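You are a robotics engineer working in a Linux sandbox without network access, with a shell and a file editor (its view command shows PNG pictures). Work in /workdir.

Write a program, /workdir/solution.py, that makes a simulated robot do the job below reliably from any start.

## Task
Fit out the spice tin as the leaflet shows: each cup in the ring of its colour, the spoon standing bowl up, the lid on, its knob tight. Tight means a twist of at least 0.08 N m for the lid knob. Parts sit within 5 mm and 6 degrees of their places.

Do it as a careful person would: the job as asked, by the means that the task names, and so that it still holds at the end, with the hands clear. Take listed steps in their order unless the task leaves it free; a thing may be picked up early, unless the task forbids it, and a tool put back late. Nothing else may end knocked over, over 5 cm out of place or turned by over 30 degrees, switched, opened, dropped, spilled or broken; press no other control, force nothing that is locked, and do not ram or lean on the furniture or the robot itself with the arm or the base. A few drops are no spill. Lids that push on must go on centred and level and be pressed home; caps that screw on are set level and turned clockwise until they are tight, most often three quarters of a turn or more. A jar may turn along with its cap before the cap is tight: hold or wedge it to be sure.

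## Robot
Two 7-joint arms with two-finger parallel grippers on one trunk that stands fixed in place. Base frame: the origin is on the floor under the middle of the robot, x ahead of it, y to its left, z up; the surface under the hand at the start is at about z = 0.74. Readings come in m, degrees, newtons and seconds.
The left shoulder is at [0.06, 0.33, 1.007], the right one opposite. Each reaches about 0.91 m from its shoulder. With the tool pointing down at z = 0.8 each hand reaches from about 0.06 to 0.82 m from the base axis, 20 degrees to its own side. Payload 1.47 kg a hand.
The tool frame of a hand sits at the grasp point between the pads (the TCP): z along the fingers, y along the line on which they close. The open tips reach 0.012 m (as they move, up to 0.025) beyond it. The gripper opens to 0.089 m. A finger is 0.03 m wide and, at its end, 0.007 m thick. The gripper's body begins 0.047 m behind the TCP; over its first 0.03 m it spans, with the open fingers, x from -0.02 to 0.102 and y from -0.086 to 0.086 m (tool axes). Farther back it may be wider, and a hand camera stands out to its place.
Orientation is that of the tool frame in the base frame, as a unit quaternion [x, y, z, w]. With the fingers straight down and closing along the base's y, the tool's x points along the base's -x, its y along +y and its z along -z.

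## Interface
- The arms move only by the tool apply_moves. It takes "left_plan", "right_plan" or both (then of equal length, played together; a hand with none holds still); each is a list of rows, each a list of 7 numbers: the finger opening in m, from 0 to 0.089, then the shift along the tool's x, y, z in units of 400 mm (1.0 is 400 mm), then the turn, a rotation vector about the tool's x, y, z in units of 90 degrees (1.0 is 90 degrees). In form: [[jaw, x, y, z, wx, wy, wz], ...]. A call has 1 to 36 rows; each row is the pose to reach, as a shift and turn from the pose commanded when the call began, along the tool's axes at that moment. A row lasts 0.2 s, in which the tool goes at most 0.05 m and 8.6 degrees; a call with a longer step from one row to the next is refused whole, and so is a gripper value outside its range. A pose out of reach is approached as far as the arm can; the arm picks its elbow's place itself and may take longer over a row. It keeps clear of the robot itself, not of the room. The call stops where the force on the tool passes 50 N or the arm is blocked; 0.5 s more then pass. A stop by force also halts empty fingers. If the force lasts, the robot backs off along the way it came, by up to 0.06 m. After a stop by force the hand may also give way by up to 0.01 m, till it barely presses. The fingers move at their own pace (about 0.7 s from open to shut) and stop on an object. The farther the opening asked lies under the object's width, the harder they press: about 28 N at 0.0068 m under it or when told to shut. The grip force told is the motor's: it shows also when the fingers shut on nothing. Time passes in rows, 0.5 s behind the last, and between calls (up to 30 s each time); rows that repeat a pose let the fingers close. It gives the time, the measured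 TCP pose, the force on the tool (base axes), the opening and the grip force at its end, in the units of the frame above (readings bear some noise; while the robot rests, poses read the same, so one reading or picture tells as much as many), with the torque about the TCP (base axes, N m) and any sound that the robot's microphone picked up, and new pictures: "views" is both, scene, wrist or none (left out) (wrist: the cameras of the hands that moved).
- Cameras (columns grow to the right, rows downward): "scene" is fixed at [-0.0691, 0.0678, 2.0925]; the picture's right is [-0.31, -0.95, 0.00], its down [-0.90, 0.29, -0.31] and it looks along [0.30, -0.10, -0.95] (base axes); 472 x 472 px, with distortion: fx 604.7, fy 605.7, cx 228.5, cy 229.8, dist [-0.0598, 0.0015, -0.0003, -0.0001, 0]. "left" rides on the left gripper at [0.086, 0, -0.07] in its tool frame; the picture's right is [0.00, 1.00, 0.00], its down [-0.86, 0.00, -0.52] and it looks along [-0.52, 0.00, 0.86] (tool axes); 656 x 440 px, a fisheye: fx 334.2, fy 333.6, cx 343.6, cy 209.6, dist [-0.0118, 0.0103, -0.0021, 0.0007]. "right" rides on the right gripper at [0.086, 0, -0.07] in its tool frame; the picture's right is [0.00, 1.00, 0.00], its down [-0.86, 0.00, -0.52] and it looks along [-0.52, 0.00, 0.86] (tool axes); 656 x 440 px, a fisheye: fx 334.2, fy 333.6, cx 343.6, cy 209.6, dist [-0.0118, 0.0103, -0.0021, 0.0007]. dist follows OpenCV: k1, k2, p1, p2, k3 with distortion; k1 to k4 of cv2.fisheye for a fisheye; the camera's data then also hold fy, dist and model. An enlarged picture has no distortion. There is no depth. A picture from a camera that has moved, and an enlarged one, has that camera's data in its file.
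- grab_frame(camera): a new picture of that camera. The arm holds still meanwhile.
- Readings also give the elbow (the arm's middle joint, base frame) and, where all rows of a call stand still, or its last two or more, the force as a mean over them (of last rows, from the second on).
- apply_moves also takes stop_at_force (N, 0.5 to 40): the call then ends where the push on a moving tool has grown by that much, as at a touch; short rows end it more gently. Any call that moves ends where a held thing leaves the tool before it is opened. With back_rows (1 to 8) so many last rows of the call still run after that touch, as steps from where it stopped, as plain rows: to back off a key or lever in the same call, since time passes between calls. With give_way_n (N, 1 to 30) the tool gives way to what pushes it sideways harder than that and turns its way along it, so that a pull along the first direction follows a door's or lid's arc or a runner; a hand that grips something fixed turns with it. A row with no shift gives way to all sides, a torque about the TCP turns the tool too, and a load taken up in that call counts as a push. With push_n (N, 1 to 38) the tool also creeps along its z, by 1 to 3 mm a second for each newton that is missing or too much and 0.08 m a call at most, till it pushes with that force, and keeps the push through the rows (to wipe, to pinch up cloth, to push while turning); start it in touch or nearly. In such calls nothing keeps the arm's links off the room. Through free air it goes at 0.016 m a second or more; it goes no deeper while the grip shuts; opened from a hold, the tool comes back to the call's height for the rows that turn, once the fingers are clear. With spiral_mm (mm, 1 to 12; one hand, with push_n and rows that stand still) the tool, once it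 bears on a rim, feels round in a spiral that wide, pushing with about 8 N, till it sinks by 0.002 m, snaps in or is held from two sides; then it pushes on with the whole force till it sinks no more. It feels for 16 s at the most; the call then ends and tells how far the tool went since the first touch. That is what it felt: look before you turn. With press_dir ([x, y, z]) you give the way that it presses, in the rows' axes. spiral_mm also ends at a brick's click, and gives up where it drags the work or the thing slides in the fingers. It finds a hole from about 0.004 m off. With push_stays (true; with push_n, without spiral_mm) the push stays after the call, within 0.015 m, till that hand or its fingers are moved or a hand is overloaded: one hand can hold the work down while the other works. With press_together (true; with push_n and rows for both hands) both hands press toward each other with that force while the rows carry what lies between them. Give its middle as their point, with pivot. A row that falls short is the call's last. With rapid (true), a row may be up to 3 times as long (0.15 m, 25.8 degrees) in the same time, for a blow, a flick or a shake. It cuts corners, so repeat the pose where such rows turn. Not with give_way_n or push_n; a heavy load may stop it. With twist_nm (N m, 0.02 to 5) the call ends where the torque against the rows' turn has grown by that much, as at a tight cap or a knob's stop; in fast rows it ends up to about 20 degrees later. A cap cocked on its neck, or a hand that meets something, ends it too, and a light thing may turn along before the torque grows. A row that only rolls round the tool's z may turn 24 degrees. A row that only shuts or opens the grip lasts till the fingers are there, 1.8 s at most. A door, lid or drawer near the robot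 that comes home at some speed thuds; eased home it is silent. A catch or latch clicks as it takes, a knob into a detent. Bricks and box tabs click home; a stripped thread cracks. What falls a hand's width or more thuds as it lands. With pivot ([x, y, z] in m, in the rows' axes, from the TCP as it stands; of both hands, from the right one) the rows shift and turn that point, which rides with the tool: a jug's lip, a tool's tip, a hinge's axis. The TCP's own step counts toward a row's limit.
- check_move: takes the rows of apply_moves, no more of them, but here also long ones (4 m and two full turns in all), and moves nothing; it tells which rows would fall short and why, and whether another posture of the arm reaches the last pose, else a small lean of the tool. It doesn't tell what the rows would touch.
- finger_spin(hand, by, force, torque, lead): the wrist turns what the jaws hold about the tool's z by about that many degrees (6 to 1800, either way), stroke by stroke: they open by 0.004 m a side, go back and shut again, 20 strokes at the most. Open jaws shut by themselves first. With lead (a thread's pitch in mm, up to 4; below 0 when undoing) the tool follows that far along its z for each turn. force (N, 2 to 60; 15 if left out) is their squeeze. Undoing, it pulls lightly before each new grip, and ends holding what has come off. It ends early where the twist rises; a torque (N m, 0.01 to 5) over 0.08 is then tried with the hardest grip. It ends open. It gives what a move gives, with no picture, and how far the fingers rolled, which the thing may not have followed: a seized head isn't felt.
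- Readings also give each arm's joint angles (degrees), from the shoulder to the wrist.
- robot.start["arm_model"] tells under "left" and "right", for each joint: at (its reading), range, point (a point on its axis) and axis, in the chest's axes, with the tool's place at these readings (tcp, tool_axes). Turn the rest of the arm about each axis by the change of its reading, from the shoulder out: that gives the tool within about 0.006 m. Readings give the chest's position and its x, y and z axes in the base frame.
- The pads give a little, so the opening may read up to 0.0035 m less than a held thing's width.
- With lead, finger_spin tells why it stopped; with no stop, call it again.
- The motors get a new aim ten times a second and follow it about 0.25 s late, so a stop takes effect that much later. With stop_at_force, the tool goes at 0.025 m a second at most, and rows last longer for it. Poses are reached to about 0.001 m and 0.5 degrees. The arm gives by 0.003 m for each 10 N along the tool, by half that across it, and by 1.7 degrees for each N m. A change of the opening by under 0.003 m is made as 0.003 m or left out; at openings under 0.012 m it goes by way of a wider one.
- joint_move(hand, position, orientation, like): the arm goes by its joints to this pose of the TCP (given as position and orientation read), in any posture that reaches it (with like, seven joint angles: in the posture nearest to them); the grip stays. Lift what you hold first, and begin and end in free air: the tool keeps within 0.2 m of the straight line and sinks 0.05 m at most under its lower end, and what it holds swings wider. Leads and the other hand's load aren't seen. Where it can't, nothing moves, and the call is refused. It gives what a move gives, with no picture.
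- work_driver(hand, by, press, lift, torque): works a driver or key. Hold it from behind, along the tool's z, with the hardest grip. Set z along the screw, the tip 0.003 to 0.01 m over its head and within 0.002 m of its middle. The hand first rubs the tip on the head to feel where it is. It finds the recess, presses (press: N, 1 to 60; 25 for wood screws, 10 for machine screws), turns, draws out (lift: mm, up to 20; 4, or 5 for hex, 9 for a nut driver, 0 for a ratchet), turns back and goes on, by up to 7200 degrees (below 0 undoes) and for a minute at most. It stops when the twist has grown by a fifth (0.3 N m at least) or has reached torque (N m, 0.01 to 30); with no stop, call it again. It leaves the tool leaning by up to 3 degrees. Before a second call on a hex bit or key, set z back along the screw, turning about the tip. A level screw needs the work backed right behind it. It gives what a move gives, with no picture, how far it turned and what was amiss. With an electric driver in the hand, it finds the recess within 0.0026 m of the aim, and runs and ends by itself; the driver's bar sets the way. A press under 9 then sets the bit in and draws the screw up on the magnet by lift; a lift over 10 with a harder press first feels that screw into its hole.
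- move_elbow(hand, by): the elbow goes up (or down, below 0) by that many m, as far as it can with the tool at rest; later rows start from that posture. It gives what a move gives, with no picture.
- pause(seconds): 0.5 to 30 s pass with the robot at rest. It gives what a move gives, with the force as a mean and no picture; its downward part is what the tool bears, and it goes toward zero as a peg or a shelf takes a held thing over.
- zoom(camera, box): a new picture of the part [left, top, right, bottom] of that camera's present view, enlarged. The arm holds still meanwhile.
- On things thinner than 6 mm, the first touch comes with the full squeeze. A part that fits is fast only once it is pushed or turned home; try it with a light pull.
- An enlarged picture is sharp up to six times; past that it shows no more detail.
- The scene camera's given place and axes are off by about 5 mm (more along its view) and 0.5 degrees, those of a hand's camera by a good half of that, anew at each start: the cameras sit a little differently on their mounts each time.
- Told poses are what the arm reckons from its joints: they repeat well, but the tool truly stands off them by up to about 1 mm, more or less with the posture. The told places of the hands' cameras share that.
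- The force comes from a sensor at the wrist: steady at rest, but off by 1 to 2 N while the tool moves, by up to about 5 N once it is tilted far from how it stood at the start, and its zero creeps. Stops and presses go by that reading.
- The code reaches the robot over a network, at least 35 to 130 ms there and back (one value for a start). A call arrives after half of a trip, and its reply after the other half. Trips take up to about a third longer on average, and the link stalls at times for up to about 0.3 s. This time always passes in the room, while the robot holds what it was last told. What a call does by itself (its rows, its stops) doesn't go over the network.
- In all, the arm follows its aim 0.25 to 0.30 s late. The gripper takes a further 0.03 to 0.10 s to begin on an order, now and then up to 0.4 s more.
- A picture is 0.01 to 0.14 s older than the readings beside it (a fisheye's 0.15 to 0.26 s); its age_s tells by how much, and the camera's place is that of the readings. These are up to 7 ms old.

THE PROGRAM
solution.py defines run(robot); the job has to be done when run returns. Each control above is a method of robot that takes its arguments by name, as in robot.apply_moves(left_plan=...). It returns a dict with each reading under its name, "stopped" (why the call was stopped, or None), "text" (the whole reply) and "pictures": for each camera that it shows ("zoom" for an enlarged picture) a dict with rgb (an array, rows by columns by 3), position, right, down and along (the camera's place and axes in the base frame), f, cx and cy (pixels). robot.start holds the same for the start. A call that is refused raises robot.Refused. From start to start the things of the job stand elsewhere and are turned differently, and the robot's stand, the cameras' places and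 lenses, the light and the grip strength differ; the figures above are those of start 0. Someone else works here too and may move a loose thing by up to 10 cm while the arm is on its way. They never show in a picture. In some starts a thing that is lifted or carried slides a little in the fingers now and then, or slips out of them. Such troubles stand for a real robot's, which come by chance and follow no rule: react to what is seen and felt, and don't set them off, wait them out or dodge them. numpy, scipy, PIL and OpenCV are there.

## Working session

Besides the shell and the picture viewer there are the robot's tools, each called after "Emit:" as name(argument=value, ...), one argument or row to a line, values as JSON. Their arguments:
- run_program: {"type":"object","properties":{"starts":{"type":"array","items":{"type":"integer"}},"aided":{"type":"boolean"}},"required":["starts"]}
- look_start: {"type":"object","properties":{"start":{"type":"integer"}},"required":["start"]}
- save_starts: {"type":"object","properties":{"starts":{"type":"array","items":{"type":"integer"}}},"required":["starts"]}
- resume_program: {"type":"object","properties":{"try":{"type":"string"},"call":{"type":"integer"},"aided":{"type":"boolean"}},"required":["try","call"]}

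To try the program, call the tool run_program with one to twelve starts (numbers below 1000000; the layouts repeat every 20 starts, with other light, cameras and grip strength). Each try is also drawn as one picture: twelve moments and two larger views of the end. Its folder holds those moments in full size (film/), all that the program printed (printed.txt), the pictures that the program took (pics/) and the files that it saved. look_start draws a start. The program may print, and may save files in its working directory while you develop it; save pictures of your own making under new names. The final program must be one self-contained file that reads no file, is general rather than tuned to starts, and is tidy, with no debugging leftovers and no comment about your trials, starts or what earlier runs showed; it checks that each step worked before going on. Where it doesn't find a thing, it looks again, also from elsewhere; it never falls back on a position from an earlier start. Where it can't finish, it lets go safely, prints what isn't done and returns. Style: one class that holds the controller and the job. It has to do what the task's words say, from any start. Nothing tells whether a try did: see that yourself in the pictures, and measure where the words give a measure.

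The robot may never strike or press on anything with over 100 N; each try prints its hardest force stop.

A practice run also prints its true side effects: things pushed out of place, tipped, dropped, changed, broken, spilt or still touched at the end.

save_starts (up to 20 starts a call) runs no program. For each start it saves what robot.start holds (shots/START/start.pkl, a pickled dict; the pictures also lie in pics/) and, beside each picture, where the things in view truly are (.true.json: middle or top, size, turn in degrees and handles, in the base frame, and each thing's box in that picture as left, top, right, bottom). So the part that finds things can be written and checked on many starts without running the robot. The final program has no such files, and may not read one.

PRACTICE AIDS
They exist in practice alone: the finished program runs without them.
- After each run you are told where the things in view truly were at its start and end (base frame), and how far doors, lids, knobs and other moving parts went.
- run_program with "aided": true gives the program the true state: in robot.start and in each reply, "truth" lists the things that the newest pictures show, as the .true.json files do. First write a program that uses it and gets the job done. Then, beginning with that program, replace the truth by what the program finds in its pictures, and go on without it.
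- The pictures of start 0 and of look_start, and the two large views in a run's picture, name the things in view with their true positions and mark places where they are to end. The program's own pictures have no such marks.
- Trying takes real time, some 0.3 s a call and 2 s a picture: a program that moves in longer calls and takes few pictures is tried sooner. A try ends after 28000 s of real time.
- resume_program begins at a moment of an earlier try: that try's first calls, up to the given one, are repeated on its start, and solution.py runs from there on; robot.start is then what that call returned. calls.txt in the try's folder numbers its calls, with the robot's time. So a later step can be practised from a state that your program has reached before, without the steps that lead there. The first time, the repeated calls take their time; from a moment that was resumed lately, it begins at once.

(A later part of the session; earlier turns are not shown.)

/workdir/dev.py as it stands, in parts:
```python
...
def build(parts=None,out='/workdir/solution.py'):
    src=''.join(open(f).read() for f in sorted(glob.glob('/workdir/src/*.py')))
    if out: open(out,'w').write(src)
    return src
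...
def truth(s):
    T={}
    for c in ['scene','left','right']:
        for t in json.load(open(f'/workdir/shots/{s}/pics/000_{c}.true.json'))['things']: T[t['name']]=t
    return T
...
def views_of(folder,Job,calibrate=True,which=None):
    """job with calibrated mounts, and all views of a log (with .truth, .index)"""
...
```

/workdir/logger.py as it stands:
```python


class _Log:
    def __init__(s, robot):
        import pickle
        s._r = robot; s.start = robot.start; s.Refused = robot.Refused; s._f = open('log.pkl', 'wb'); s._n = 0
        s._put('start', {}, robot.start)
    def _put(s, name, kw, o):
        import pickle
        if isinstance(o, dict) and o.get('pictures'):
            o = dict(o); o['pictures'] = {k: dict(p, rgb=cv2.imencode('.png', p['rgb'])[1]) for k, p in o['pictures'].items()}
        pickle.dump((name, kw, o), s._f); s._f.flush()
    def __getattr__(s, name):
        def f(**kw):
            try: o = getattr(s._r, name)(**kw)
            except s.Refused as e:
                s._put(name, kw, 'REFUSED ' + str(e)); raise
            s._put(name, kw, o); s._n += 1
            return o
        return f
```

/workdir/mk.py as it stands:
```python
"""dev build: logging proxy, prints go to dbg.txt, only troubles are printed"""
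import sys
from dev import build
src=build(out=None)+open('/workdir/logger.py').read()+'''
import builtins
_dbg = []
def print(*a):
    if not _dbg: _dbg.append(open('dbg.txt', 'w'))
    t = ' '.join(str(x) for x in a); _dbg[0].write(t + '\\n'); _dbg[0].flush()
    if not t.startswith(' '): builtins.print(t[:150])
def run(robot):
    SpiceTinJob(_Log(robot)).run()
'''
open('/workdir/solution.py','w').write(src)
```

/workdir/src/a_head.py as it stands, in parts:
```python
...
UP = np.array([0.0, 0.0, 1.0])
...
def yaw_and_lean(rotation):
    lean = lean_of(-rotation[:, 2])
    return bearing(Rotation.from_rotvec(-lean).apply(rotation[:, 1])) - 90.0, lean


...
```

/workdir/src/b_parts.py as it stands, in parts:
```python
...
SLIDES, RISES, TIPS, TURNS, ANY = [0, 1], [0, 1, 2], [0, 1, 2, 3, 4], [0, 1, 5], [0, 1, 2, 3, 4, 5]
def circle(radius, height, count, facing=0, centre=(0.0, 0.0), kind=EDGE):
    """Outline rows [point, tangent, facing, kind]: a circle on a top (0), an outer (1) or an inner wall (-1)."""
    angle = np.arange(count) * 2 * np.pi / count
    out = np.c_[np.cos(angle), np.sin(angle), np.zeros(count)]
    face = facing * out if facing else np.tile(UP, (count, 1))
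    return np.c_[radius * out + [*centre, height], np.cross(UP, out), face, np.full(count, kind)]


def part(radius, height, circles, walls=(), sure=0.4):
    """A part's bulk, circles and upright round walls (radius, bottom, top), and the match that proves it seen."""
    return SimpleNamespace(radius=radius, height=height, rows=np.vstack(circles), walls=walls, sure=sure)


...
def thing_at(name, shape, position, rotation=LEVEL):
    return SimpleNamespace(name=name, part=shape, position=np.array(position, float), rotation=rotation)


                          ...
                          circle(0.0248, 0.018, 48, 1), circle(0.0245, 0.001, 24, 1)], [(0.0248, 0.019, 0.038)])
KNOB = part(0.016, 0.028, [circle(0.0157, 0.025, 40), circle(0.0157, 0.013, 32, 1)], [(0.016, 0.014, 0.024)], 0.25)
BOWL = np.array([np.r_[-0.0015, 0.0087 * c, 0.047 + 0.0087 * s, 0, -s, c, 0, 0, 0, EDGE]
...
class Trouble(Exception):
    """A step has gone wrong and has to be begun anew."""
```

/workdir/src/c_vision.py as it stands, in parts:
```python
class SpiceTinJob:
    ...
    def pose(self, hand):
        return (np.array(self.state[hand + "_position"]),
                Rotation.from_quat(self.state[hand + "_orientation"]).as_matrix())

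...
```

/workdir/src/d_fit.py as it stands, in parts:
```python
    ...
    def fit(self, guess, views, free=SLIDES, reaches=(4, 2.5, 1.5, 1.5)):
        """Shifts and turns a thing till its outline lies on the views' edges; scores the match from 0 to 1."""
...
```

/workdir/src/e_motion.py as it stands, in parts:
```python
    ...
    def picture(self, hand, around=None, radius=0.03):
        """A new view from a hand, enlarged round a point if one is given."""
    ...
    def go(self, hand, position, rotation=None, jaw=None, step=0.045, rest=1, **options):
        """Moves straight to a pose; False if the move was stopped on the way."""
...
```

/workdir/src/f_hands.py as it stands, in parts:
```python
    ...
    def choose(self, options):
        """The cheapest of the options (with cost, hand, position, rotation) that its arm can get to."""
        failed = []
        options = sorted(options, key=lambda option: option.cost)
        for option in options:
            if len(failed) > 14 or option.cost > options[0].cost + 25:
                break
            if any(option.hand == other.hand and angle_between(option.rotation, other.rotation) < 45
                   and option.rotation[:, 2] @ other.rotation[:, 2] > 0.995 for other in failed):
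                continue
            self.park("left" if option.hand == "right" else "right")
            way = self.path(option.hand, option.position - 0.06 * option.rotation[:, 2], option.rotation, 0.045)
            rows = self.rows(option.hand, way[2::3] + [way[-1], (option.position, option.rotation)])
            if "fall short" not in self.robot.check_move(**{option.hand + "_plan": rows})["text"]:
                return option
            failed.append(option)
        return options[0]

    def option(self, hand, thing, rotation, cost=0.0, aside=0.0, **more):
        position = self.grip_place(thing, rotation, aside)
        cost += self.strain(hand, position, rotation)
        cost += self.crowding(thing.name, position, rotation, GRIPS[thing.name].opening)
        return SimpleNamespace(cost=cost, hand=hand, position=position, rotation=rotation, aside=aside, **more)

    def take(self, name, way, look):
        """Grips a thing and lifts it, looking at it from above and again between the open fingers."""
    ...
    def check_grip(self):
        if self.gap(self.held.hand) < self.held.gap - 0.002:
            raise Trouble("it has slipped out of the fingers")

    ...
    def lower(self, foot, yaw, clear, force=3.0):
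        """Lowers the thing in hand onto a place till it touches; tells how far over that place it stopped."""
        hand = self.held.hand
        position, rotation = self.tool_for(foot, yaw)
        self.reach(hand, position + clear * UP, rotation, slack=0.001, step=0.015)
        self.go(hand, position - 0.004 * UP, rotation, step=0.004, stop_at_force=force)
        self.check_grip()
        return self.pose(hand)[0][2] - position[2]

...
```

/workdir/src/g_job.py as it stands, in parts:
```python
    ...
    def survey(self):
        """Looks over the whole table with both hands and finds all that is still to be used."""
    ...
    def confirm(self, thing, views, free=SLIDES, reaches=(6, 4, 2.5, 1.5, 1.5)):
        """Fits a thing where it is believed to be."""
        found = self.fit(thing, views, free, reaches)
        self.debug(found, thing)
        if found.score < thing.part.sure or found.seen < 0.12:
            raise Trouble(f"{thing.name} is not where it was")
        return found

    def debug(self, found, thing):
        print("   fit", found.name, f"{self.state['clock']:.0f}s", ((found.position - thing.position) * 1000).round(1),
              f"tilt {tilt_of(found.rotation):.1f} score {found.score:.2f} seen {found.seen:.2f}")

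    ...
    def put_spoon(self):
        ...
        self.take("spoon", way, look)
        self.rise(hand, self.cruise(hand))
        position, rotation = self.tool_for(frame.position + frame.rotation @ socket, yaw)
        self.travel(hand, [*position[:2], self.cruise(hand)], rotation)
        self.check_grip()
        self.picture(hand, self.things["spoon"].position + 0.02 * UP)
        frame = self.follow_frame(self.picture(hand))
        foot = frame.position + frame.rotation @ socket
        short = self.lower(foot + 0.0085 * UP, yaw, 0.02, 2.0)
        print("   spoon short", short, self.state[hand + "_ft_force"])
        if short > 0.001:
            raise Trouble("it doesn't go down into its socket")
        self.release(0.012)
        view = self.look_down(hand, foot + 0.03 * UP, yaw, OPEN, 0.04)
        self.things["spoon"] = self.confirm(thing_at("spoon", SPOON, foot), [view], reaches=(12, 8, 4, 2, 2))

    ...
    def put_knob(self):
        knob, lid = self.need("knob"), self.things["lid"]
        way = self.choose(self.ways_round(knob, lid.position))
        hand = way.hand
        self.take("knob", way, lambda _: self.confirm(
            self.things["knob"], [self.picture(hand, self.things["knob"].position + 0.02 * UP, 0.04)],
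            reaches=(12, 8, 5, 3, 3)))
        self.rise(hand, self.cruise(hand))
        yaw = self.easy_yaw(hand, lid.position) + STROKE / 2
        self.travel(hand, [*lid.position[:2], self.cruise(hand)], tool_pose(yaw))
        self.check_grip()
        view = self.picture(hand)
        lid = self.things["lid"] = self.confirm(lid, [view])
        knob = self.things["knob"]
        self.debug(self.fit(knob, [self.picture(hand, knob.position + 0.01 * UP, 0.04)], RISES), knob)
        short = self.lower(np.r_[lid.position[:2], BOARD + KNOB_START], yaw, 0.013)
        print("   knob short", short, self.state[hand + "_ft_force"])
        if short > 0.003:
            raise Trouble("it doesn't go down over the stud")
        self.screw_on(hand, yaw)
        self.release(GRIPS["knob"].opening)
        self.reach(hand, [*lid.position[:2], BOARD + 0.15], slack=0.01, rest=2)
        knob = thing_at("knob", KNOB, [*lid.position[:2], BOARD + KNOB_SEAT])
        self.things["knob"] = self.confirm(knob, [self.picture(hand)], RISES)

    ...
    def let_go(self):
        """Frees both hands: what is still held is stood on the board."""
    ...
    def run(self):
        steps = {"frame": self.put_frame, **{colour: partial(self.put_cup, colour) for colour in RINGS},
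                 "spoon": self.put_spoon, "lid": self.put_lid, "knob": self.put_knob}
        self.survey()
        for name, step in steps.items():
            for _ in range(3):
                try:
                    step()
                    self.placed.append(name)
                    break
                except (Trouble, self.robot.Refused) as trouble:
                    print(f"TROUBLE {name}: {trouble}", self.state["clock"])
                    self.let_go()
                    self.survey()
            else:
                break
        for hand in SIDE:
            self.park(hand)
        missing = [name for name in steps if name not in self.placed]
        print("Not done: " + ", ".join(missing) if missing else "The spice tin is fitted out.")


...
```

View /workdir/v_knob.png

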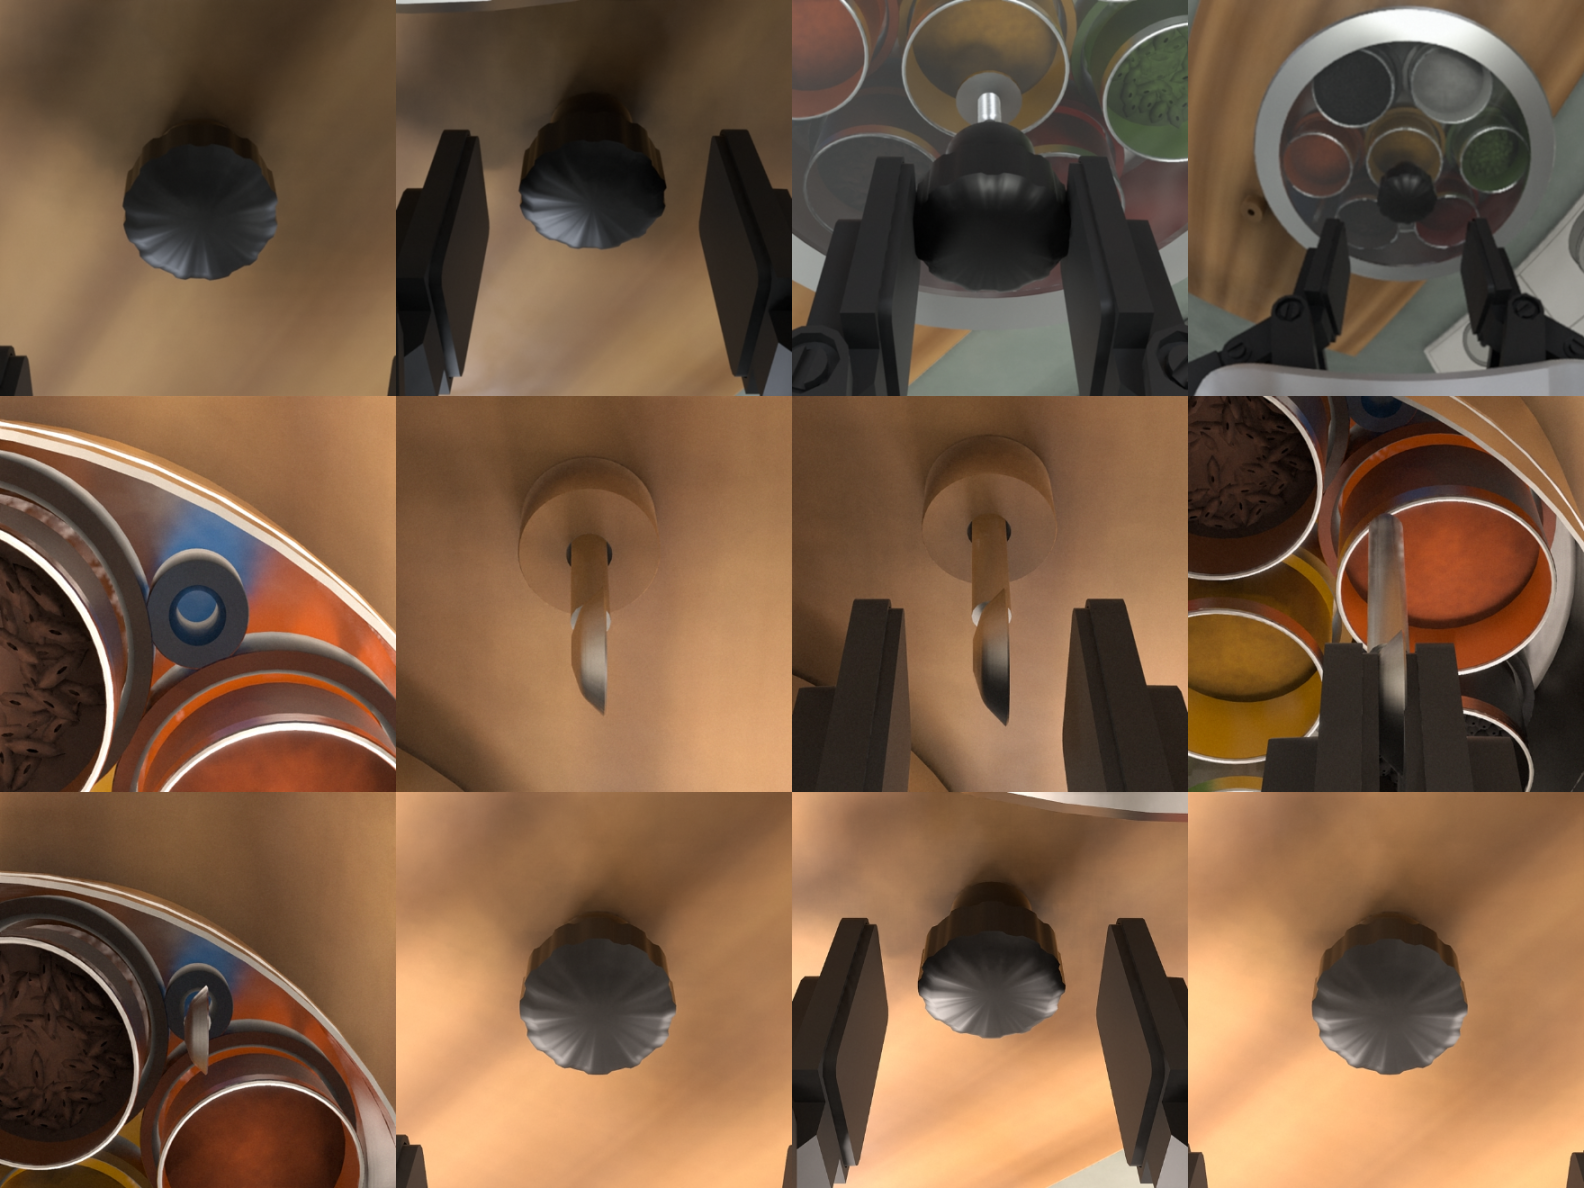

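```bash
cd /workdir && python3 - <<'E'
import re
def sub(f,a,b):
    s=open(f).read(); assert s.count(a)==1,(f,a,s.count(a)); open(f,'w').write(s.replace(a,b))
sub('src/b_parts.py','KNOB = part(0.016, 0.028, [circle(0.0157, 0.025, 40), circle(0.0157, 0.013, 32, 1)], [(0.016, 0.014, 0.024)], 0.25)',
 'KNOB = part(0.016, 0.028, [circle(0.0157, 0.025, 40), circle(0.0157, 0.013, 32, 1), circle(0.01, 0.0, 24, 1)],\n            [(0.016, 0.014, 0.024)], 0.25)')
sub('src/f_hands.py','''            if len(failed) > 14 or option.cost > options[0].cost + 25:
                break
''','''            if len(failed) > 40 or option.cost > options[0].cost + 40:
                break
''')
sub('src/f_hands.py','''            failed.append(option)
        return options[0]''','''            failed.append(option)
            print("   no way", option.hand, round(option.cost, 1), np.round(yaw_and_lean(option.rotation)[0]), np.degrees(yaw_and_lean(option.rotation)[1]).round())
        raise Trouble("no arm gets to it")''')
sub('src/f_hands.py','''        self.go(hand, position - 0.004 * UP, rotation, step=0.004, stop_at_force=force)
        self.check_grip()
        return self.pose(hand)[0][2] - position[2]''','''        for push in (force, force + 2):
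            self.go(hand, position - 0.004 * UP, rotation, step=0.004, stop_at_force=push)
            self.check_grip()
            short = self.pose(hand)[0][2] - position[2]
            print("   lower", round(short, 4), self.state["stopped"] is not None)
            if short < 0.002:
                break
        return short''')
sub('src/g_job.py','short = self.lower(foot + 0.0085 * UP, yaw, 0.02, 2.0)','short = self.lower(foot + 0.0085 * UP, yaw, 0.02)')
sub('src/g_job.py','if short > 0.001:','if short > 0.002:')
sub('src/g_job.py','''self.take("knob", way, lambda _: self.confirm(
            self.things["knob"], [self.picture(hand, self.things["knob"].position + 0.02 * UP, 0.04)],
            reaches=(12, 8, 5, 3, 3)))''','''self.take("knob", way, lambda _: self.confirm(self.things["knob"], [self.picture(hand)]))''')
sub('src/g_job.py','self.debug(self.fit(knob, [self.picture(hand, knob.position + 0.01 * UP, 0.04)], RISES), knob)','self.debug(self.fit(knob, [view], RISES), knob)')
sub('src/g_job.py','''                    self.let_go()
                    self.survey()
''','''                    try:
                        self.let_go()
                        self.survey()
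                    except (Trouble, self.robot.Refused) as trouble:
                        print(f"TROUBLE recovering: {trouble}", self.state["clock"])
''')
E
cat > t12.py <<'E'
from dev import *
exec(build(out=None))
for run in ('016_start107','016_start104'):
    j,views=views_of('runs/'+run,SpiceTinJob)
    for v in views:
        t=[t for n,t in v.truth.items() if 'knob' in n]
        if t and v.fisheye and (v.index<33 or v.index>220):
            c=np.array(t[0]['centre'])-[0,0,.014]
            g=thing_at('knob',KNOB,c+[.001,-.001,0])
            f=j.fit(g,[v],SLIDES,(6,4,2.5,1.5,1.5)); f2=j.fit(g,[v],RISES,(6,4,2.5,1.5,1.5))
            if f.seen>.3: print(run,v.index,(f.position-c)*1000,round(f.score,2),round(f.seen,2),(f2.position-c)*1000,round(f2.score,2),round(np.linalg.norm(c-v.position),2))
E
python3 t12.py; python3 mk.py
```

```text
016_start107 0 [-0.91  0.58  0.  ] 0.59 0.73 [  5.09   7.24 -11.08] 0.66 0.47
016_start107 0 [0.58 0.85 0.  ] 0.68 0.72 [ 4.83 -3.49 -7.62] 0.72 0.44
016_start107 7 [-0.42 -0.63  0.  ] 0.78 0.5 [ 0.17  0.27 -4.05] 0.74 0.37
016_start107 9 [-0.54  1.13  0.  ] 0.56 0.71 [  5.6    6.2  -11.13] 0.65 0.44
016_start107 11 [0.16 0.11 0.  ] 0.75 0.69 [ 3.55 -0.3  -6.53] 0.79 0.4
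016_start107 18 [-1.13  0.16  0.  ] 0.81 0.5 [-0.75 -0.09 -1.91] 0.83 0.37
016_start107 20 [0.57 0.01 0.  ] 0.75 0.7 [ 4.2  -2.56 -6.75] 0.75 0.43
016_start107 28 [ 0.23 -0.95  0.  ] 0.64 0.73 [-0.24 -1.88 -0.69] 0.64 0.3
016_start107 223 [ 1.63 -2.95  0.  ] 0.25 0.72 [ 0.61 -0.86 -2.52] 0.22 0.35
016_start107 235 [-0.16 -1.1   0.  ] 0.35 0.44 [-0.89 -0.25  1.18] 0.35 0.14
016_start107 294 [-0.25 -0.82  0.  ] 0.42 0.68 [ 0.68 -2.09 -2.29] 0.49 0.18
016_start104 0 [-0.81  0.39  0.  ] 0.71 0.68 [ 0.08  2.79 -5.59] 0.68 0.42
016_start104 0 [0.97 0.23 0.  ] 0.68 0.71 [ 0.87 -3.31 -4.55] 0.72 0.5
016_start104 8 [-0.21  0.3   0.  ] 0.65 0.71 [-0.58  0.97 -1.28] 0.67 0.41
016_start104 10 [0.01 0.63 0.  ] 0.66 0.72 [ 0.34  3.98 -4.11] 0.67 0.45
016_start104 12 [ 0.58 -0.36  0.  ] 0.6 0.5 [ 0.14 -1.18  2.7 ] 0.6 0.37
016_start104 21 [-1.01  0.25  0.  ] 0.83 0.5 [-0.76  0.04 -2.28] 0.83 0.37
016_start104 29 [-0.48 -0.61  0.  ] 0.6 0.74 [0.87 1.25 1.48] 0.6 0.29
016_start104 223 [-0.23  0.17  0.  ] 0.63 0.71 [ 0.06  0.1  -0.43] 0.63 0.21
016_start104 226 [ 0.11 -0.08  0.  ] 0.52 0.72 [-1.87  0.35  1.6 ] 0.57 0.17
016_start104 231 [-0.17 -0.07  0.  ] 0.68 0.7 [-0.3  -0.04  0.21] 0.66 0.23
016_start104 261 [-0.07  0.41  0.  ] 0.65 0.72 [ 0.95  1.01 -1.04] 0.57 0.25
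016_start104 264 [0.28 0.8  0.  ] 0.54 0.72 [ 0.51  0.93 -0.16] 0.54 0.21
016_start104 269 [-0.68  0.27  0.  ] 0.63 0.72 [ 1.26  1.41 -2.26] 0.62 0.26
016_start104 271 [-0.9   0.21  0.  ] 0.65 0.61 [-0.8   0.38 -0.53] 0.64 0.21
016_start104 277 [-0.41  0.22  0.  ] 0.56 0.62 [-0.24  0.51 -1.04] 0.55 0.21
016_start104 290 [-1.43 -0.12  0.  ] 0.6 0.73 [-0.54 -0.34  0.66] 0.6 0.31
016_start104 296 [-1.1  0.4  0. ] 0.62 0.73 [0.04 0.12 0.85] 0.6 0.31
016_start104 301 [-0.45  1.38  0.  ] 0.45 0.73 [-0.8   2.6  -0.87] 0.44 0.3
016_start104 323 [-1.43  1.18  0.  ] 0.39 0.74 [-0.72  0.24  0.75] 0.42 0.34
016_start104 340 [-0.8   0.71  0.  ] 0.38 0.74 [ 1.34 -2.1   2.55] 0.44 0.35
016_start104 352 [-0.    0.21  0.  ] 0.68 0.71 [-1.    1.72 -3.08] 0.68 0.41
016_start104 354 [0.05 0.64 0.  ] 0.65 0.72 [ 0.44  4.77 -4.97] 0.66 0.45
016_start104 356 [-0.41 -0.92  0.  ] 0.55 0.5 [-0.37 -0.84 -0.24] 0.55 0.37
016_start104 365 [-1.53  0.29  0.  ] 0.83 0.5 [-1.07 -0.11 -3.77] 0.83 0.36
016_start104 381 [0.15 0.23 0.  ] 0.64 0.71 [-0.91  1.91 -3.2 ] 0.63 0.41
016_start104 383 [-0.13  0.44  0.  ] 0.68 0.72 [ 0.39  4.71 -5.39] 0.7 0.45
016_start104 385 [-1.03 -1.06  0.  ] 0.55 0.5 [-0.77 -0.46 -4.25] 0.48 0.37
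016_start104 394 [-0.69  0.51  0.  ] 0.83 0.5 [-0.38  0.25 -3.11] 0.83 0.36
016_start104 410 [-0.04  0.31  0.  ] 0.65 0.71 [-1.    1.9  -3.05] 0.65 0.41
016_start104 412 [0.05 0.66 0.  ] 0.62 0.72 [ 0.32  2.81 -2.77] 0.65 0.45
016_start104 414 [-0.15 -0.03  0.  ] 0.5 0.5 [ 0.27  1.28 -4.89] 0.57 0.37
016_start104 423 [-0.58  0.43  0.  ] 0.83 0.5 [-0.35  0.22 -2.54] 0.83 0.37
```

Emit:
run_program(
  starts=[200,201,202,203,204,205,206,207,208,209,210,211],
  aided=true,
)

```text
start 200: the program ran to its end; ended at 473 s after 294 calls; force stops 0; side effects: none; picture: runs/017_start200/film.png
truly, at the start (base frame, m): cup frame middle [0.456, 0.18, 0.757], turned -90.0 degrees; turmeric cup middle [0.253, -0.25, 0.771], turned 149.0 degrees; chilli cup middle [0.301, 0.078, 0.771], turned -93.0 degrees; cardamom cup middle [0.285, -0.39, 0.771], turned 126.0 degrees; salt cup middle [0.261, 0.246, 0.771], turned 64.0 degrees; peppercorn cup middle [0.277, -0.045, 0.771], turned -178.0 degrees; masala cup middle [0.282, 0.16, 0.771], turned 97.0 degrees; clove cup middle [0.276, -0.154, 0.771], turned 74.0 degrees; spice spoon middle [0.361, -0.185, 0.777], turned -90.0 degrees; spice tin lid middle [0.449, -0.317, 0.763], turned -176.0 degrees; lid knob middle [0.361, 0.068, 0.763], turned -90.0 degrees; yellow napkin middle [0.576, 0.465, 0.756], its own corners [[0.617, 0.5, 0.741], [0.66, 0.397, 0.75], [0.583, 0.336, 0.741], [0.444, 0.572, 0.741]], 34% lying open; spice tin middle [0.456, -0.06, 0.78], turned -90.0 degrees; spice board middle [0.406, -0.06, 0.751], turned -90.0 degrees; spice tin leaflet middle [0.73, -0.104, 0.873], turned -99.0 degrees
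truly, at the end (base frame, m): cup frame middle [0.458, -0.059, 0.76], turned -90.0 degrees; turmeric cup middle [0.458, -0.06, 0.774], turned 145.0 degrees; chilli cup middle [0.51, -0.089, 0.774], turned -94.0 degrees; cardamom cup middle [0.51, -0.029, 0.774], turned 125.0 degrees; salt cup middle [0.459, 0.001, 0.774], turned 65.0 degrees; peppercorn cup middle [0.406, -0.029, 0.774], turned -164.0 degrees; masala cup middle [0.406, -0.09, 0.774], turned 68.0 degrees; clove cup middle [0.458, -0.119, 0.774], turned 74.0 degrees; spice spoon middle [0.42, -0.125, 0.78], turned -90.0 degrees; spice tin lid middle [0.458, -0.059, 0.813], turned -176.0 degrees; lid knob middle [0.458, -0.059, 0.829], turned 95.0 degrees; yellow napkin middle [0.576, 0.465, 0.756], its own corners [[0.617, 0.5, 0.741], [0.66, 0.397, 0.75], [0.583, 0.336, 0.741], [0.444, 0.572, 0.741]], 34% lying open
The spice tin is fitted out.

start 201: the program ran to its end; ended at 480 s after 312 calls; force stops 0; side effects: none; picture: runs/017_start201/film.png
truly, at the start (base frame, m): cup frame middle [0.556, 0.08, 0.757], turned -90.0 degrees; turmeric cup middle [0.341, -0.323, 0.769], turned 20.0 degrees; chilli cup middle [0.357, -0.069, 0.771], turned -161.0 degrees; cardamom cup middle [0.364, -0.414, 0.771], turned -7.0 degrees; salt cup middle [0.357, 0.168, 0.771], turned -87.0 degrees; peppercorn cup middle [0.394, -0.16, 0.771], turned -90.0 degrees; masala cup middle [0.387, 0.01, 0.771], turned -166.0 degrees; clove cup middle [0.394, -0.248, 0.771], turned -90.0 degrees; spice spoon middle [0.461, -0.285, 0.777], turned -90.0 degrees; spice tin lid middle [0.556, -0.405, 0.763], turned -90.0 degrees; lid knob middle [0.461, -0.032, 0.763], turned -90.0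 degrees; spice tin middle [0.556, -0.16, 0.78], turned -90.0 degrees; spice board middle [0.506, -0.16, 0.751], turned -90.0 degrees
truly, at the end (base frame, m): peppercorn cup middle [0.505, -0.13, 0.774], turned -90.0 degrees; spice tin lid middle [0.556, -0.405, 0.763], turned -90.0 degrees; lid knob middle [0.461, -0.032, 0.763], turned -90.0 degrees
TROUBLE frame: the fingers met something 59.7
TROUBLE spoon: spoon is not where it was 340.3
TROUBLE spoon: spoon is not where it was 387.7
TROUBLE spoon: spoon is not where it was 435.1
Not done: spoon, lid, knob

start 202: the program ran to its end; ended at 443 s after 287 calls; force stops 0; side effects: none; picture: runs/017_start202/film.png
truly, at the start (base frame, m): cup frame middle [0.556, 0.08, 0.757], turned -90.0 degrees; turmeric cup middle [0.377, -0.354, 0.771], turned -4.0 degrees; chilli cup middle [0.394, -0.072, 0.771], turned -90.0 degrees; cardamom cup middle [0.36, -0.471, 0.771], turned 165.0 degrees; salt cup middle [0.424, 0.057, 0.771], turned 48.0 degrees; peppercorn cup middle [0.37, -0.162, 0.771], turned -113.0 degrees; masala cup middle [0.34, 0.014, 0.768], turned -89.0 degrees; clove cup middle [0.394, -0.248, 0.771], turned -90.0 degrees; spice spoon middle [0.461, -0.285, 0.777], turned -90.0 degrees; spice tin lid middle [0.556, -0.405, 0.763], turned -90.0 degrees; lid knob middle [0.461, -0.032, 0.763], turned -90.0 degrees; spice tin middle [0.556, -0.16, 0.78], turned -90.0 degrees; spice board middle [0.506, -0.16, 0.751], turned -90.0 degrees
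truly, at the end (base frame, m): cup frame middle [0.557, -0.158, 0.76], turned -90.0 degrees; turmeric cup middle [0.557, -0.159, 0.774], turned -5.0 degrees; chilli cup middle [0.61, -0.189, 0.774], turned -105.0 degrees; cardamom cup middle [0.61, -0.128, 0.774], turned 165.0 degrees; salt cup middle [0.557, -0.099, 0.774], turned 47.0 degrees; peppercorn cup middle [0.506, -0.128, 0.774], turned -113.0 degrees; masala cup middle [0.505, -0.189, 0.774], turned -90.0 degrees; clove cup middle [0.558, -0.219, 0.774], turned -105.0 degrees; spice spoon middle [0.519, -0.224, 0.78], turned -90.0 degrees; spice tin lid middle [0.557, -0.159, 0.813], turned -131.0 degrees; lid knob middle [0.557, -0.159, 0.829], turned 97.0 degrees
The spice tin is fitted out.

start 203: the program ran to its end; ended at 253 s after 139 calls; force stops 0; side effects: dabba masala is still touched; picture: runs/017_start203/film.png
truly, at the start (base frame, m): cup frame middle [0.465, 0.164, 0.757], turned -112.0 degrees; turmeric cup middle [0.276, -0.286, 0.771], turned 1.0 degrees; chilli cup middle [0.259, -0.02, 0.771], turned 36.0 degrees; cardamom cup middle [0.294, -0.374, 0.771], turned -90.0 degrees; salt cup middle [0.253, 0.176, 0.771], turned -59.0 degrees; peppercorn cup middle [0.253, -0.108, 0.771], turned 89.0 degrees; masala cup middle [0.242, 0.084, 0.769], turned 73.0 degrees; clove cup middle [0.294, -0.198, 0.771], turned -90.0 degrees; spice spoon middle [0.361, -0.235, 0.777], turned -90.0 degrees; spice tin lid middle [0.456, -0.355, 0.763], turned -90.0 degrees; lid knob middle [0.361, 0.018, 0.763], turned -90.0 degrees; spice tin middle [0.456, -0.11, 0.78], turned -90.0 degrees; spice board middle [0.406, -0.11, 0.751], turned -90.0 degrees;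 spice tin leaflet middle [0.754, -0.146, 0.873], turned -70.0 degrees; yellow napkin middle [0.576, 0.415, 0.756], its own corners [[0.616, 0.45, 0.741], [0.66, 0.347, 0.75], [0.582, 0.286, 0.741], [0.443, 0.523, 0.741]], 34% lying open
truly, at the end (base frame, m): cup frame middle [0.456, -0.11, 0.76], turned -90.0 degrees; turmeric cup middle [0.456, -0.11, 0.774], turned 1.0 degrees; chilli cup middle [0.259, -0.02, 0.771], turned 36.0 degrees; cardamom cup middle [0.294, -0.374, 0.771], turned -90.0 degrees; salt cup middle [0.253, 0.176, 0.771], turned -59.0 degrees; peppercorn cup middle [0.253, -0.108, 0.771], turned 89.0 degrees; masala cup middle [0.18, 0.078, 0.755], turned 82.0 degrees; clove cup middle [0.294, -0.198, 0.771], turned -90.0 degrees; spice spoon middle [0.361, -0.235, 0.777], turned -90.0 degrees; spice tin lid middle [0.456, -0.355, 0.763], turned -90.0 degrees; lid knob middle [0.361, 0.018, 0.763], turned -90.0 degrees; yellow napkin middle [0.576, 0.415, 0.756], its own corners [[0.616, 0.45, 0.741], [0.66, 0.347, 0.75], [0.582, 0.286, 0.741], [0.443, 0.523, 0.741]], 34% lying open
TROUBLE orange: the right arm was stopped: stopped in row 2 (right hand): the held thing left the tool; the commanded pose is now the measured one 122
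TROUBLE orange: orange is not found 156.6
TROUBLE orange: orange is not found 198.4
Not done: orange, white, red, brown, black, green, spoon, lid, knob

start 204: the program ran to its end; ended at 510 s after 340 calls; force stops 0; side effects: none; picture: runs/017_start204/film.png
truly, at the start (base frame, m): cup frame middle [0.456, 0.23, 0.757], turned -90.0 degrees; turmeric cup middle [0.257, -0.191, 0.771], turned -124.0 degrees; chilli cup middle [0.294, 0.078, 0.771], turned -90.0 degrees; cardamom cup middle [0.256, -0.293, 0.771], turned -146.0 degrees; salt cup middle [0.242, 0.327, 0.769], turned -56.0 degrees; peppercorn cup middle [0.294, -0.01, 0.771], turned -90.0 degrees; masala cup middle [0.273, 0.163, 0.771], turned 57.0 degrees; clove cup middle [0.294, -0.098, 0.771], turned -90.0 degrees; spice spoon middle [0.361, -0.135, 0.777], turned -90.0 degrees; spice tin lid middle [0.456, -0.255, 0.763], turned -90.0 degrees; lid knob middle [0.361, 0.118, 0.763], turned -90.0 degrees; spice tin middle [0.456, -0.01, 0.78], turned -90.0 degrees; yellow napkin middle [0.576, 0.515, 0.756], its own corners [[0.616, 0.55, 0.741], [0.66, 0.447, 0.75], [0.582, 0.386, 0.741], [0.443, 0.623, 0.741]], 34% lying open; spice board middle [0.406, -0.01, 0.751], turned -90.0 degrees; spice tin leaflet middle [0.755, -0.029, 0.873], turned -87.0 degrees
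truly, at the end (base frame, m): cup frame middle [0.456, -0.01, 0.76], turned -90.0 degrees; turmeric cup middle [0.456, -0.01, 0.774], turned -153.0 degrees; chilli cup middle [0.508, -0.04, 0.774], turned -60.0 degrees; cardamom cup middle [0.508, 0.021, 0.774], turned -146.0 degrees; salt cup middle [0.456, 0.05, 0.774], turned -173.0 degrees; peppercorn cup middle [0.403, 0.021, 0.774], turned -90.0 degrees; masala cup middle [0.404, -0.04, 0.774], turned 104.0 degrees; spice spoon middle [0.361, -0.135, 0.777], turned -90.0 degrees; spice tin lid middle [0.456, -0.255, 0.763], turned -90.0 degrees; lid knob middle [0.361, 0.118, 0.763], turned -90.0 degrees; yellow napkin middle [0.576, 0.515, 0.756], its own corners [[0.616, 0.55, 0.741], [0.66, 0.447, 0.75], [0.582, 0.386, 0.741], [0.443, 0.623, 0.741]], 34% lying open
TROUBLE frame: the fingers met something 65.9
TROUBLE spoon: the left arm fell short 354.9
TROUBLE spoon: it doesn't stay in its place 413.6
TROUBLE spoon: the left arm fell short 466.5
Not done: spoon, lid, knob

start 205: the program ran to its end; ended at 456 s after 285 calls; force stops 0; side effects: none; picture: runs/017_start205/film.png
truly, at the start (base frame, m): cup frame middle [0.456, 0.08, 0.757], turned -90.0 degrees; turmeric cup middle [0.277, -0.41, 0.771], turned 151.0 degrees; chilli cup middle [0.241, -0.042, 0.769], turned 22.0 degrees; cardamom cup middle [0.313, -0.508, 0.771], turned -103.0 degrees; salt cup middle [0.303, 0.189, 0.771], turned -28.0 degrees; peppercorn cup middle [0.294, -0.16, 0.771], turned -90.0 degrees; masala cup middle [0.292, 0.072, 0.771], turned 71.0 degrees; clove cup middle [0.272, -0.321, 0.771], turned -63.0 degrees; spice spoon middle [0.361, -0.285, 0.777], turned -90.0 degrees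; spice tin lid middle [0.456, -0.405, 0.763], turned -90.0 degrees; lid knob middle [0.317, -0.021, 0.763], turned 0.0 degrees; spice tin middle [0.456, -0.16, 0.78], turned -90.0 degrees; spice board middle [0.406, -0.16, 0.751], turned -90.0 degrees; spice tin leaflet middle [0.693, -0.181, 0.873], turned -85.0 degrees; yellow napkin middle [0.576, 0.365, 0.756], its own corners [[0.616, 0.4, 0.741], [0.66, 0.297, 0.75], [0.582, 0.236, 0.741], [0.443, 0.473, 0.741]], 34% lying open
truly, at the end (base frame, m): cup frame middle [0.458, -0.157, 0.76], turned -90.0 degrees; turmeric cup middle [0.457, -0.158, 0.774], turned 151.0 degrees; chilli cup middle [0.509, -0.186, 0.774], turned 79.0 degrees; cardamom cup middle [0.511, -0.126, 0.774], turned -104.0 degrees; salt cup middle [0.458, -0.096, 0.774], turned -28.0 degrees; peppercorn cup middle [0.406, -0.126, 0.774], turned -91.0 degrees; masala cup middle [0.406, -0.187, 0.774], turned 73.0 degrees; clove cup middle [0.458, -0.216, 0.774], turned -64.0 degrees; spice spoon middle [0.42, -0.222, 0.78], turned -90.0 degrees; spice tin lid middle [0.457, -0.16, 0.813], turned -87.0 degrees; lid knob middle [0.457, -0.16, 0.829], turned -168.0 degrees; yellow napkin middle [0.576, 0.365, 0.756], its own corners [[0.616, 0.4, 0.741], [0.66, 0.297, 0.75], [0.582, 0.236, 0.741], [0.443, 0.473, 0.741]], 34% lying open
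The spice tin is fitted out.

start 206: the program ran to its end; ended at 482 s after 294 calls; force stops 0; side effects: none; picture: runs/017_start206/film.png
truly, at the start (base frame, m): cup frame middle [0.456, 0.23, 0.757], turned -90.0 degrees; turmeric cup middle [0.294, -0.186, 0.771], turned -90.0 degrees; chilli cup middle [0.294, 0.078, 0.771], turned -90.0 degrees; cardamom cup middle [0.314, -0.298, 0.771], turned 88.0 degrees; salt cup middle [0.306, 0.241, 0.771], turned 77.0 degrees; peppercorn cup middle [0.282, -0.019, 0.771], turned -123.0 degrees; masala cup middle [0.294, 0.166, 0.771], turned -90.0 degrees; clove cup middle [0.294, -0.098, 0.771], turned -90.0 degrees; spice spoon middle [0.361, -0.135, 0.777], turned -90.0 degrees; spice tin lid middle [0.456, -0.255, 0.763], turned -90.0 degrees; lid knob middle [0.286, 0.311, 0.763], turned -18.0 degrees; spice tin middle [0.456, -0.01, 0.78], turned -90.0 degrees; spice board middle [0.406, -0.01, 0.751], turned -90.0 degrees; spice tin leaflet middle [0.719, -0.056, 0.873], turned -89.0 degrees
truly, at the end (base frame, m): cup frame middle [0.457, -0.01, 0.76], turned -90.0 degrees; turmeric cup middle [0.457, -0.01, 0.774], turned -90.0 degrees; chilli cup middle [0.509, -0.04, 0.774], turned -90.0 degrees; cardamom cup middle [0.509, 0.02, 0.774], turned 89.0 degrees; salt cup middle [0.457, 0.05, 0.774], turned 76.0 degrees; peppercorn cup middle [0.404, 0.021, 0.774], turned -108.0 degrees; masala cup middle [0.406, -0.04, 0.774], turned -104.0 degrees; clove cup middle [0.457, -0.07, 0.774], turned -105.0 degrees; spice spoon middle [0.419, -0.076, 0.78], turned -90.0 degrees; spice tin lid middle [0.458, -0.011, 0.813], turned -90.0 degrees; lid knob middle [0.458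, -0.011, 0.829], turned 152.0 degrees; yellow napkin middle [0.576, 0.515, 0.756], its own corners [[0.616, 0.55, 0.741], [0.66, 0.447, 0.75], [0.582, 0.386, 0.741], [0.443, 0.623, 0.741]], 34% lying open
The spice tin is fitted out.

start 207: the program ran to its end; ended at 598 s after 371 calls; force stops 0; side effects: none; picture: runs/017_start207/film.png
truly, at the start (base frame, m): cup frame middle [0.578, 0.157, 0.757], turned 87.0 degrees; turmeric cup middle [0.414, -0.329, 0.771], turned 122.0 degrees; chilli cup middle [0.444, -0.022, 0.771], turned -90.0 degrees; cardamom cup middle [0.439, -0.443, 0.771], turned 105.0 degrees; salt cup middle [0.417, 0.191, 0.771], turned 140.0 degrees; peppercorn cup middle [0.409, -0.112, 0.771], turned 162.0 degrees; masala cup middle [0.425, 0.071, 0.771], turned -11.0 degrees; clove cup middle [0.406, -0.208, 0.771], turned -149.0 degrees; spice spoon middle [0.511, -0.235, 0.777], turned -90.0 degrees; spice tin lid middle [0.606, -0.355, 0.763], turned -90.0 degrees; lid knob middle [0.511, 0.018, 0.763], turned -90.0 degrees; spice board middle [0.556, -0.11, 0.751], turned -90.0 degrees; spice tin middle [0.606, -0.11, 0.78], turned -90.0 degrees; yellow napkin middle [0.726, 0.415, 0.756], its own corners [[0.766, 0.45, 0.741], [0.81, 0.347, 0.75], [0.732, 0.286, 0.741], [0.593, 0.523, 0.741]], 34% lying open
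truly, at the end (base frame, m): cup frame middle [0.607, -0.108, 0.76], turned -90.0 degrees; turmeric cup middle [0.607, -0.109, 0.774], turned 122.0 degrees; chilli cup middle [0.658, -0.139, 0.774], turned -75.0 degrees; cardamom cup middle [0.658, -0.078, 0.774], turned 105.0 degrees; salt cup middle [0.606, -0.049, 0.774], turned 140.0 degrees; peppercorn cup middle [0.555, -0.079, 0.774], turned 163.0 degrees; masala cup middle [0.554, -0.139, 0.774], turned -12.0 degrees; clove cup middle [0.607, -0.168, 0.774], turned -149.0 degrees; spice spoon middle [0.569, -0.174, 0.78], turned -92.0 degrees; spice tin lid middle [0.608, -0.11, 0.813], turned -89.0 degrees; lid knob middle [0.608, -0.11, 0.829], turned -33.0 degrees
TROUBLE knob: it doesn't go down over the stud 351.0
TROUBLE knob: knob is not where it was 412.4
The spice tin is fitted out.

start 208: the program ran to its end; ended at 385 s after 222 calls; force stops 0; side effects: none; picture: runs/017_start208/film.png
truly, at the start (base frame, m): cup frame middle [0.506, 0.23, 0.757], turned -90.0 degrees; turmeric cup middle [0.314, -0.19, 0.771], turned 178.0 degrees; chilli cup middle [0.344, 0.078, 0.771], turned -90.0 degrees; cardamom cup middle [0.365, -0.257, 0.771], turned -178.0 degrees; salt cup middle [0.357, 0.279, 0.771], turned 35.0 degrees; peppercorn cup middle [0.344, -0.01, 0.771], turned -90.0 degrees; masala cup middle [0.313, 0.157, 0.771], turned 107.0 degrees; clove cup middle [0.325, -0.109, 0.771], turned 126.0 degrees; spice spoon middle [0.411, -0.135, 0.777], turned -90.0 degrees; spice tin lid middle [0.506, -0.255, 0.763], turned -90.0 degrees; lid knob middle [0.411, 0.118, 0.763], turned -90.0 degrees; spice tin middle [0.506, -0.01, 0.78], turned -90.0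 degrees; spice board middle [0.456, -0.01, 0.751], turned -90.0 degrees; yellow napkin middle [0.626, 0.515, 0.756], its own corners [[0.667, 0.55, 0.741], [0.71, 0.447, 0.75], [0.633, 0.386, 0.741], [0.494, 0.622, 0.741]], 34% lying open; spice tin leaflet middle [0.761, 0.116, 0.873], turned -97.0 degrees
truly, at the end (base frame, m): cup frame middle [0.507, -0.01, 0.76], turned -90.0 degrees; turmeric cup middle [0.507, -0.011, 0.774], turned 178.0 degrees; chilli cup middle [0.345, 0.078, 0.771], turned -90.0 degrees; cardamom cup middle [0.365, -0.257, 0.771], turned -178.0 degrees; salt cup middle [0.507, 0.051, 0.774], turned 35.0 degrees; peppercorn cup middle [0.344, -0.01, 0.771], turned -90.0 degrees; clove cup middle [0.325, -0.109, 0.771], turned 126.0 degrees; spice tin lid middle [0.506, -0.255, 0.763], turned -90.0 degrees; lid knob middle [0.411, 0.118, 0.763], turned -90.0 degrees; yellow napkin middle [0.626, 0.515, 0.756], its own corners [[0.667, 0.55, 0.741], [0.71, 0.447, 0.75], [0.633, 0.386, 0.741], [0.494, 0.622, 0.741]], 34% lying open
TROUBLE white: white is not where it was 144.7
TROUBLE red: the right arm was stopped: stopped in row 4 (right hand): the held thing left the tool; the commanded pose is now the measured one 226.9
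TROUBLE red: the right arm was stopped: stopped in row 2 (right hand): the held thing left the tool; the commanded pose is now the measured one 283.1
TROUBLE red: the right arm was stopped: stopped in row 2 (right hand): the held thing left the tool; the commanded pose is now the measured one 338.8
Not done: red, brown, black, green, spoon, lid, knob

start 209: the program ran to its end; ended at 542 s after 322 calls; force stops 0; side effects: none; picture: runs/017_start209/film.png
truly, at the start (base frame, m): cup frame middle [0.506, 0.23, 0.757], turned -90.0 degrees; turmeric cup middle [0.344, -0.186, 0.771], turned -90.0 degrees; chilli cup middle [0.338, 0.063, 0.771], turned 94.0 degrees; cardamom cup middle [0.329, -0.309, 0.771], turned -180.0 degrees; salt cup middle [0.374, 0.264, 0.771], turned 73.0 degrees; peppercorn cup middle [0.347, -0.024, 0.771], turned -102.0 degrees; masala cup middle [0.291, 0.231, 0.769], turned 7.0 degrees; clove cup middle [0.344, -0.098, 0.771], turned -90.0 degrees; spice spoon middle [0.411, -0.135, 0.777], turned -90.0 degrees; spice tin lid middle [0.506, -0.255, 0.763], turned -90.0 degrees; lid knob middle [0.411, 0.118, 0.763], turned -90.0 degrees; spice tin middle [0.506, -0.01, 0.78], turned -90.0 degrees; spice board middle [0.456, -0.01, 0.751], turned -90.0 degrees; spice tin leaflet middle [0.758, 0.037, 0.873], turned -99.0 degrees
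truly, at the end (base frame, m): cup frame middle [0.507, -0.01, 0.76], turned -90.0 degrees; turmeric cup middle [0.507, -0.011, 0.774], turned -90.0 degrees; chilli cup middle [0.559, -0.041, 0.774], turned 108.0 degrees; cardamom cup middle [0.56, 0.019, 0.774], turned 180.0 degrees; salt cup middle [0.507, 0.049, 0.774], turned 73.0 degrees; peppercorn cup middle [0.455, 0.02, 0.774], turned -105.0 degrees; masala cup middle [0.455, -0.04, 0.774], turned 6.0 degrees; clove cup middle [0.507, -0.069, 0.774], turned -106.0 degrees; spice spoon middle [0.469, -0.076, 0.78], turned -91.0 degrees; spice tin lid middle [0.507, -0.011, 0.813], turned -89.0 degrees; lid knob middle [0.507, -0.011, 0.829], turned 61.0 degrees; yellow napkin middle [0.626, 0.515, 0.756], its own corners [[0.666, 0.55, 0.741], [0.71, 0.447, 0.75], [0.632, 0.386, 0.741], [0.493, 0.623, 0.741]], 34% lying open
TROUBLE black: black is not where it was 240.2
The spice tin is fitted out.

start 210: the program ran to its end; ended at 443 s after 289 calls; force stops 0; side effects: none; picture: runs/017_start210/film.png
truly, at the start (base frame, m): cup frame middle [0.555, 0.154, 0.757], turned 92.0 degrees; turmeric cup middle [0.37, -0.297, 0.771], turned -91.0 degrees; chilli cup middle [0.365, -0.026, 0.771], turned -92.0 degrees; cardamom cup middle [0.385, -0.394, 0.771], turned 31.0 degrees; salt cup middle [0.393, 0.168, 0.771], turned 31.0 degrees; peppercorn cup middle [0.394, -0.11, 0.771], turned -90.0 degrees; masala cup middle [0.357, 0.059, 0.771], turned -15.0 degrees; clove cup middle [0.394, -0.198, 0.771], turned -90.0 degrees; spice spoon middle [0.461, -0.235, 0.777], turned -90.0 degrees; spice tin lid middle [0.556, -0.355, 0.763], turned -90.0 degrees; lid knob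 middle [0.461, 0.018, 0.763], turned -90.0 degrees; spice tin middle [0.556, -0.11, 0.78], turned -90.0 degrees; spice board middle [0.506, -0.11, 0.751], turned -90.0 degrees; yellow napkin middle [0.676, 0.415, 0.756], its own corners [[0.716, 0.45, 0.741], [0.76, 0.347, 0.75], [0.682, 0.286, 0.741], [0.543, 0.523, 0.741]], 34% lying open
truly, at the end (base frame, m): cup frame middle [0.557, -0.109, 0.76], turned -90.0 degrees; turmeric cup middle [0.557, -0.11, 0.774], turned -90.0 degrees; chilli cup middle [0.609, -0.14, 0.774], turned -91.0 degrees; cardamom cup middle [0.61, -0.079, 0.774], turned 31.0 degrees; salt cup middle [0.557, -0.048, 0.774], turned 32.0 degrees; peppercorn cup middle [0.506, -0.078, 0.774], turned -91.0 degrees; masala cup middle [0.505, -0.14, 0.774], turned -45.0 degrees; clove cup middle [0.557, -0.169, 0.774], turned -105.0 degrees; spice spoon middle [0.52, -0.175, 0.78], turned -91.0 degrees; spice tin lid middle [0.558, -0.11, 0.813], turned -88.0 degrees; lid knob middle [0.558, -0.11, 0.829], turned 105.0 degrees
The spice tin is fitted out.

start 211: the program ran to its end; ended at 514 s after 320 calls; force stops 0; side effects: none; picture: runs/017_start211/film.png
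truly, at the start (base frame, m): cup frame middle [0.556, 0.18, 0.757], turned -90.0 degrees; turmeric cup middle [0.394, -0.236, 0.771], turned -90.0 degrees; chilli cup middle [0.352, 0.074, 0.771], turned -104.0 degrees; cardamom cup middle [0.411, -0.338, 0.771], turned 116.0 degrees; salt cup middle [0.393, 0.275, 0.771], turned -15.0 degrees; peppercorn cup middle [0.364, -0.048, 0.771], turned -60.0 degrees; masala cup middle [0.432, 0.183, 0.771], turned 96.0 degrees; clove cup middle [0.362, -0.155, 0.771], turned 46.0 degrees; spice spoon middle [0.461, -0.185, 0.777], turned -90.0 degrees; spice tin lid middle [0.556, -0.305, 0.763], turned -90.0 degrees; lid knob middle [0.461, 0.068, 0.763], turned -90.0 degrees; spice board middle [0.506, -0.06, 0.751], turned -90.0 degrees; spice tin middle [0.556, -0.06, 0.78], turned -90.0 degrees; yellow napkin middle [0.676, 0.465, 0.756], its own corners [[0.717, 0.5, 0.741], [0.76, 0.397, 0.75], [0.683, 0.336, 0.741], [0.544, 0.572, 0.741]], 34% lying open
truly, at the end (base frame, m): cup frame middle [0.56, -0.059, 0.76], turned -89.0 degrees; turmeric cup middle [0.559, -0.06, 0.774], turned -90.0 degrees; chilli cup middle [0.611, -0.089, 0.774], turned -104.0 degrees; salt cup middle [0.558, 0.0, 0.774], turned -14.0 degrees; peppercorn cup middle [0.508, -0.031, 0.774], turned -59.0 degrees; masala cup middle [0.507, -0.091, 0.774], turned 97.0 degrees; clove cup middle [0.56, -0.119, 0.774], turned 46.0 degrees; spice spoon middle [0.523, -0.126, 0.78], turned -90.0 degrees; spice tin lid middle [0.558, -0.059, 0.813], turned -89.0 degrees; lid knob middle [0.558, -0.059, 0.829], turned 104.0 degrees
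TROUBLE frame: the fingers met something 60.2
The spice tin is fitted out.
```

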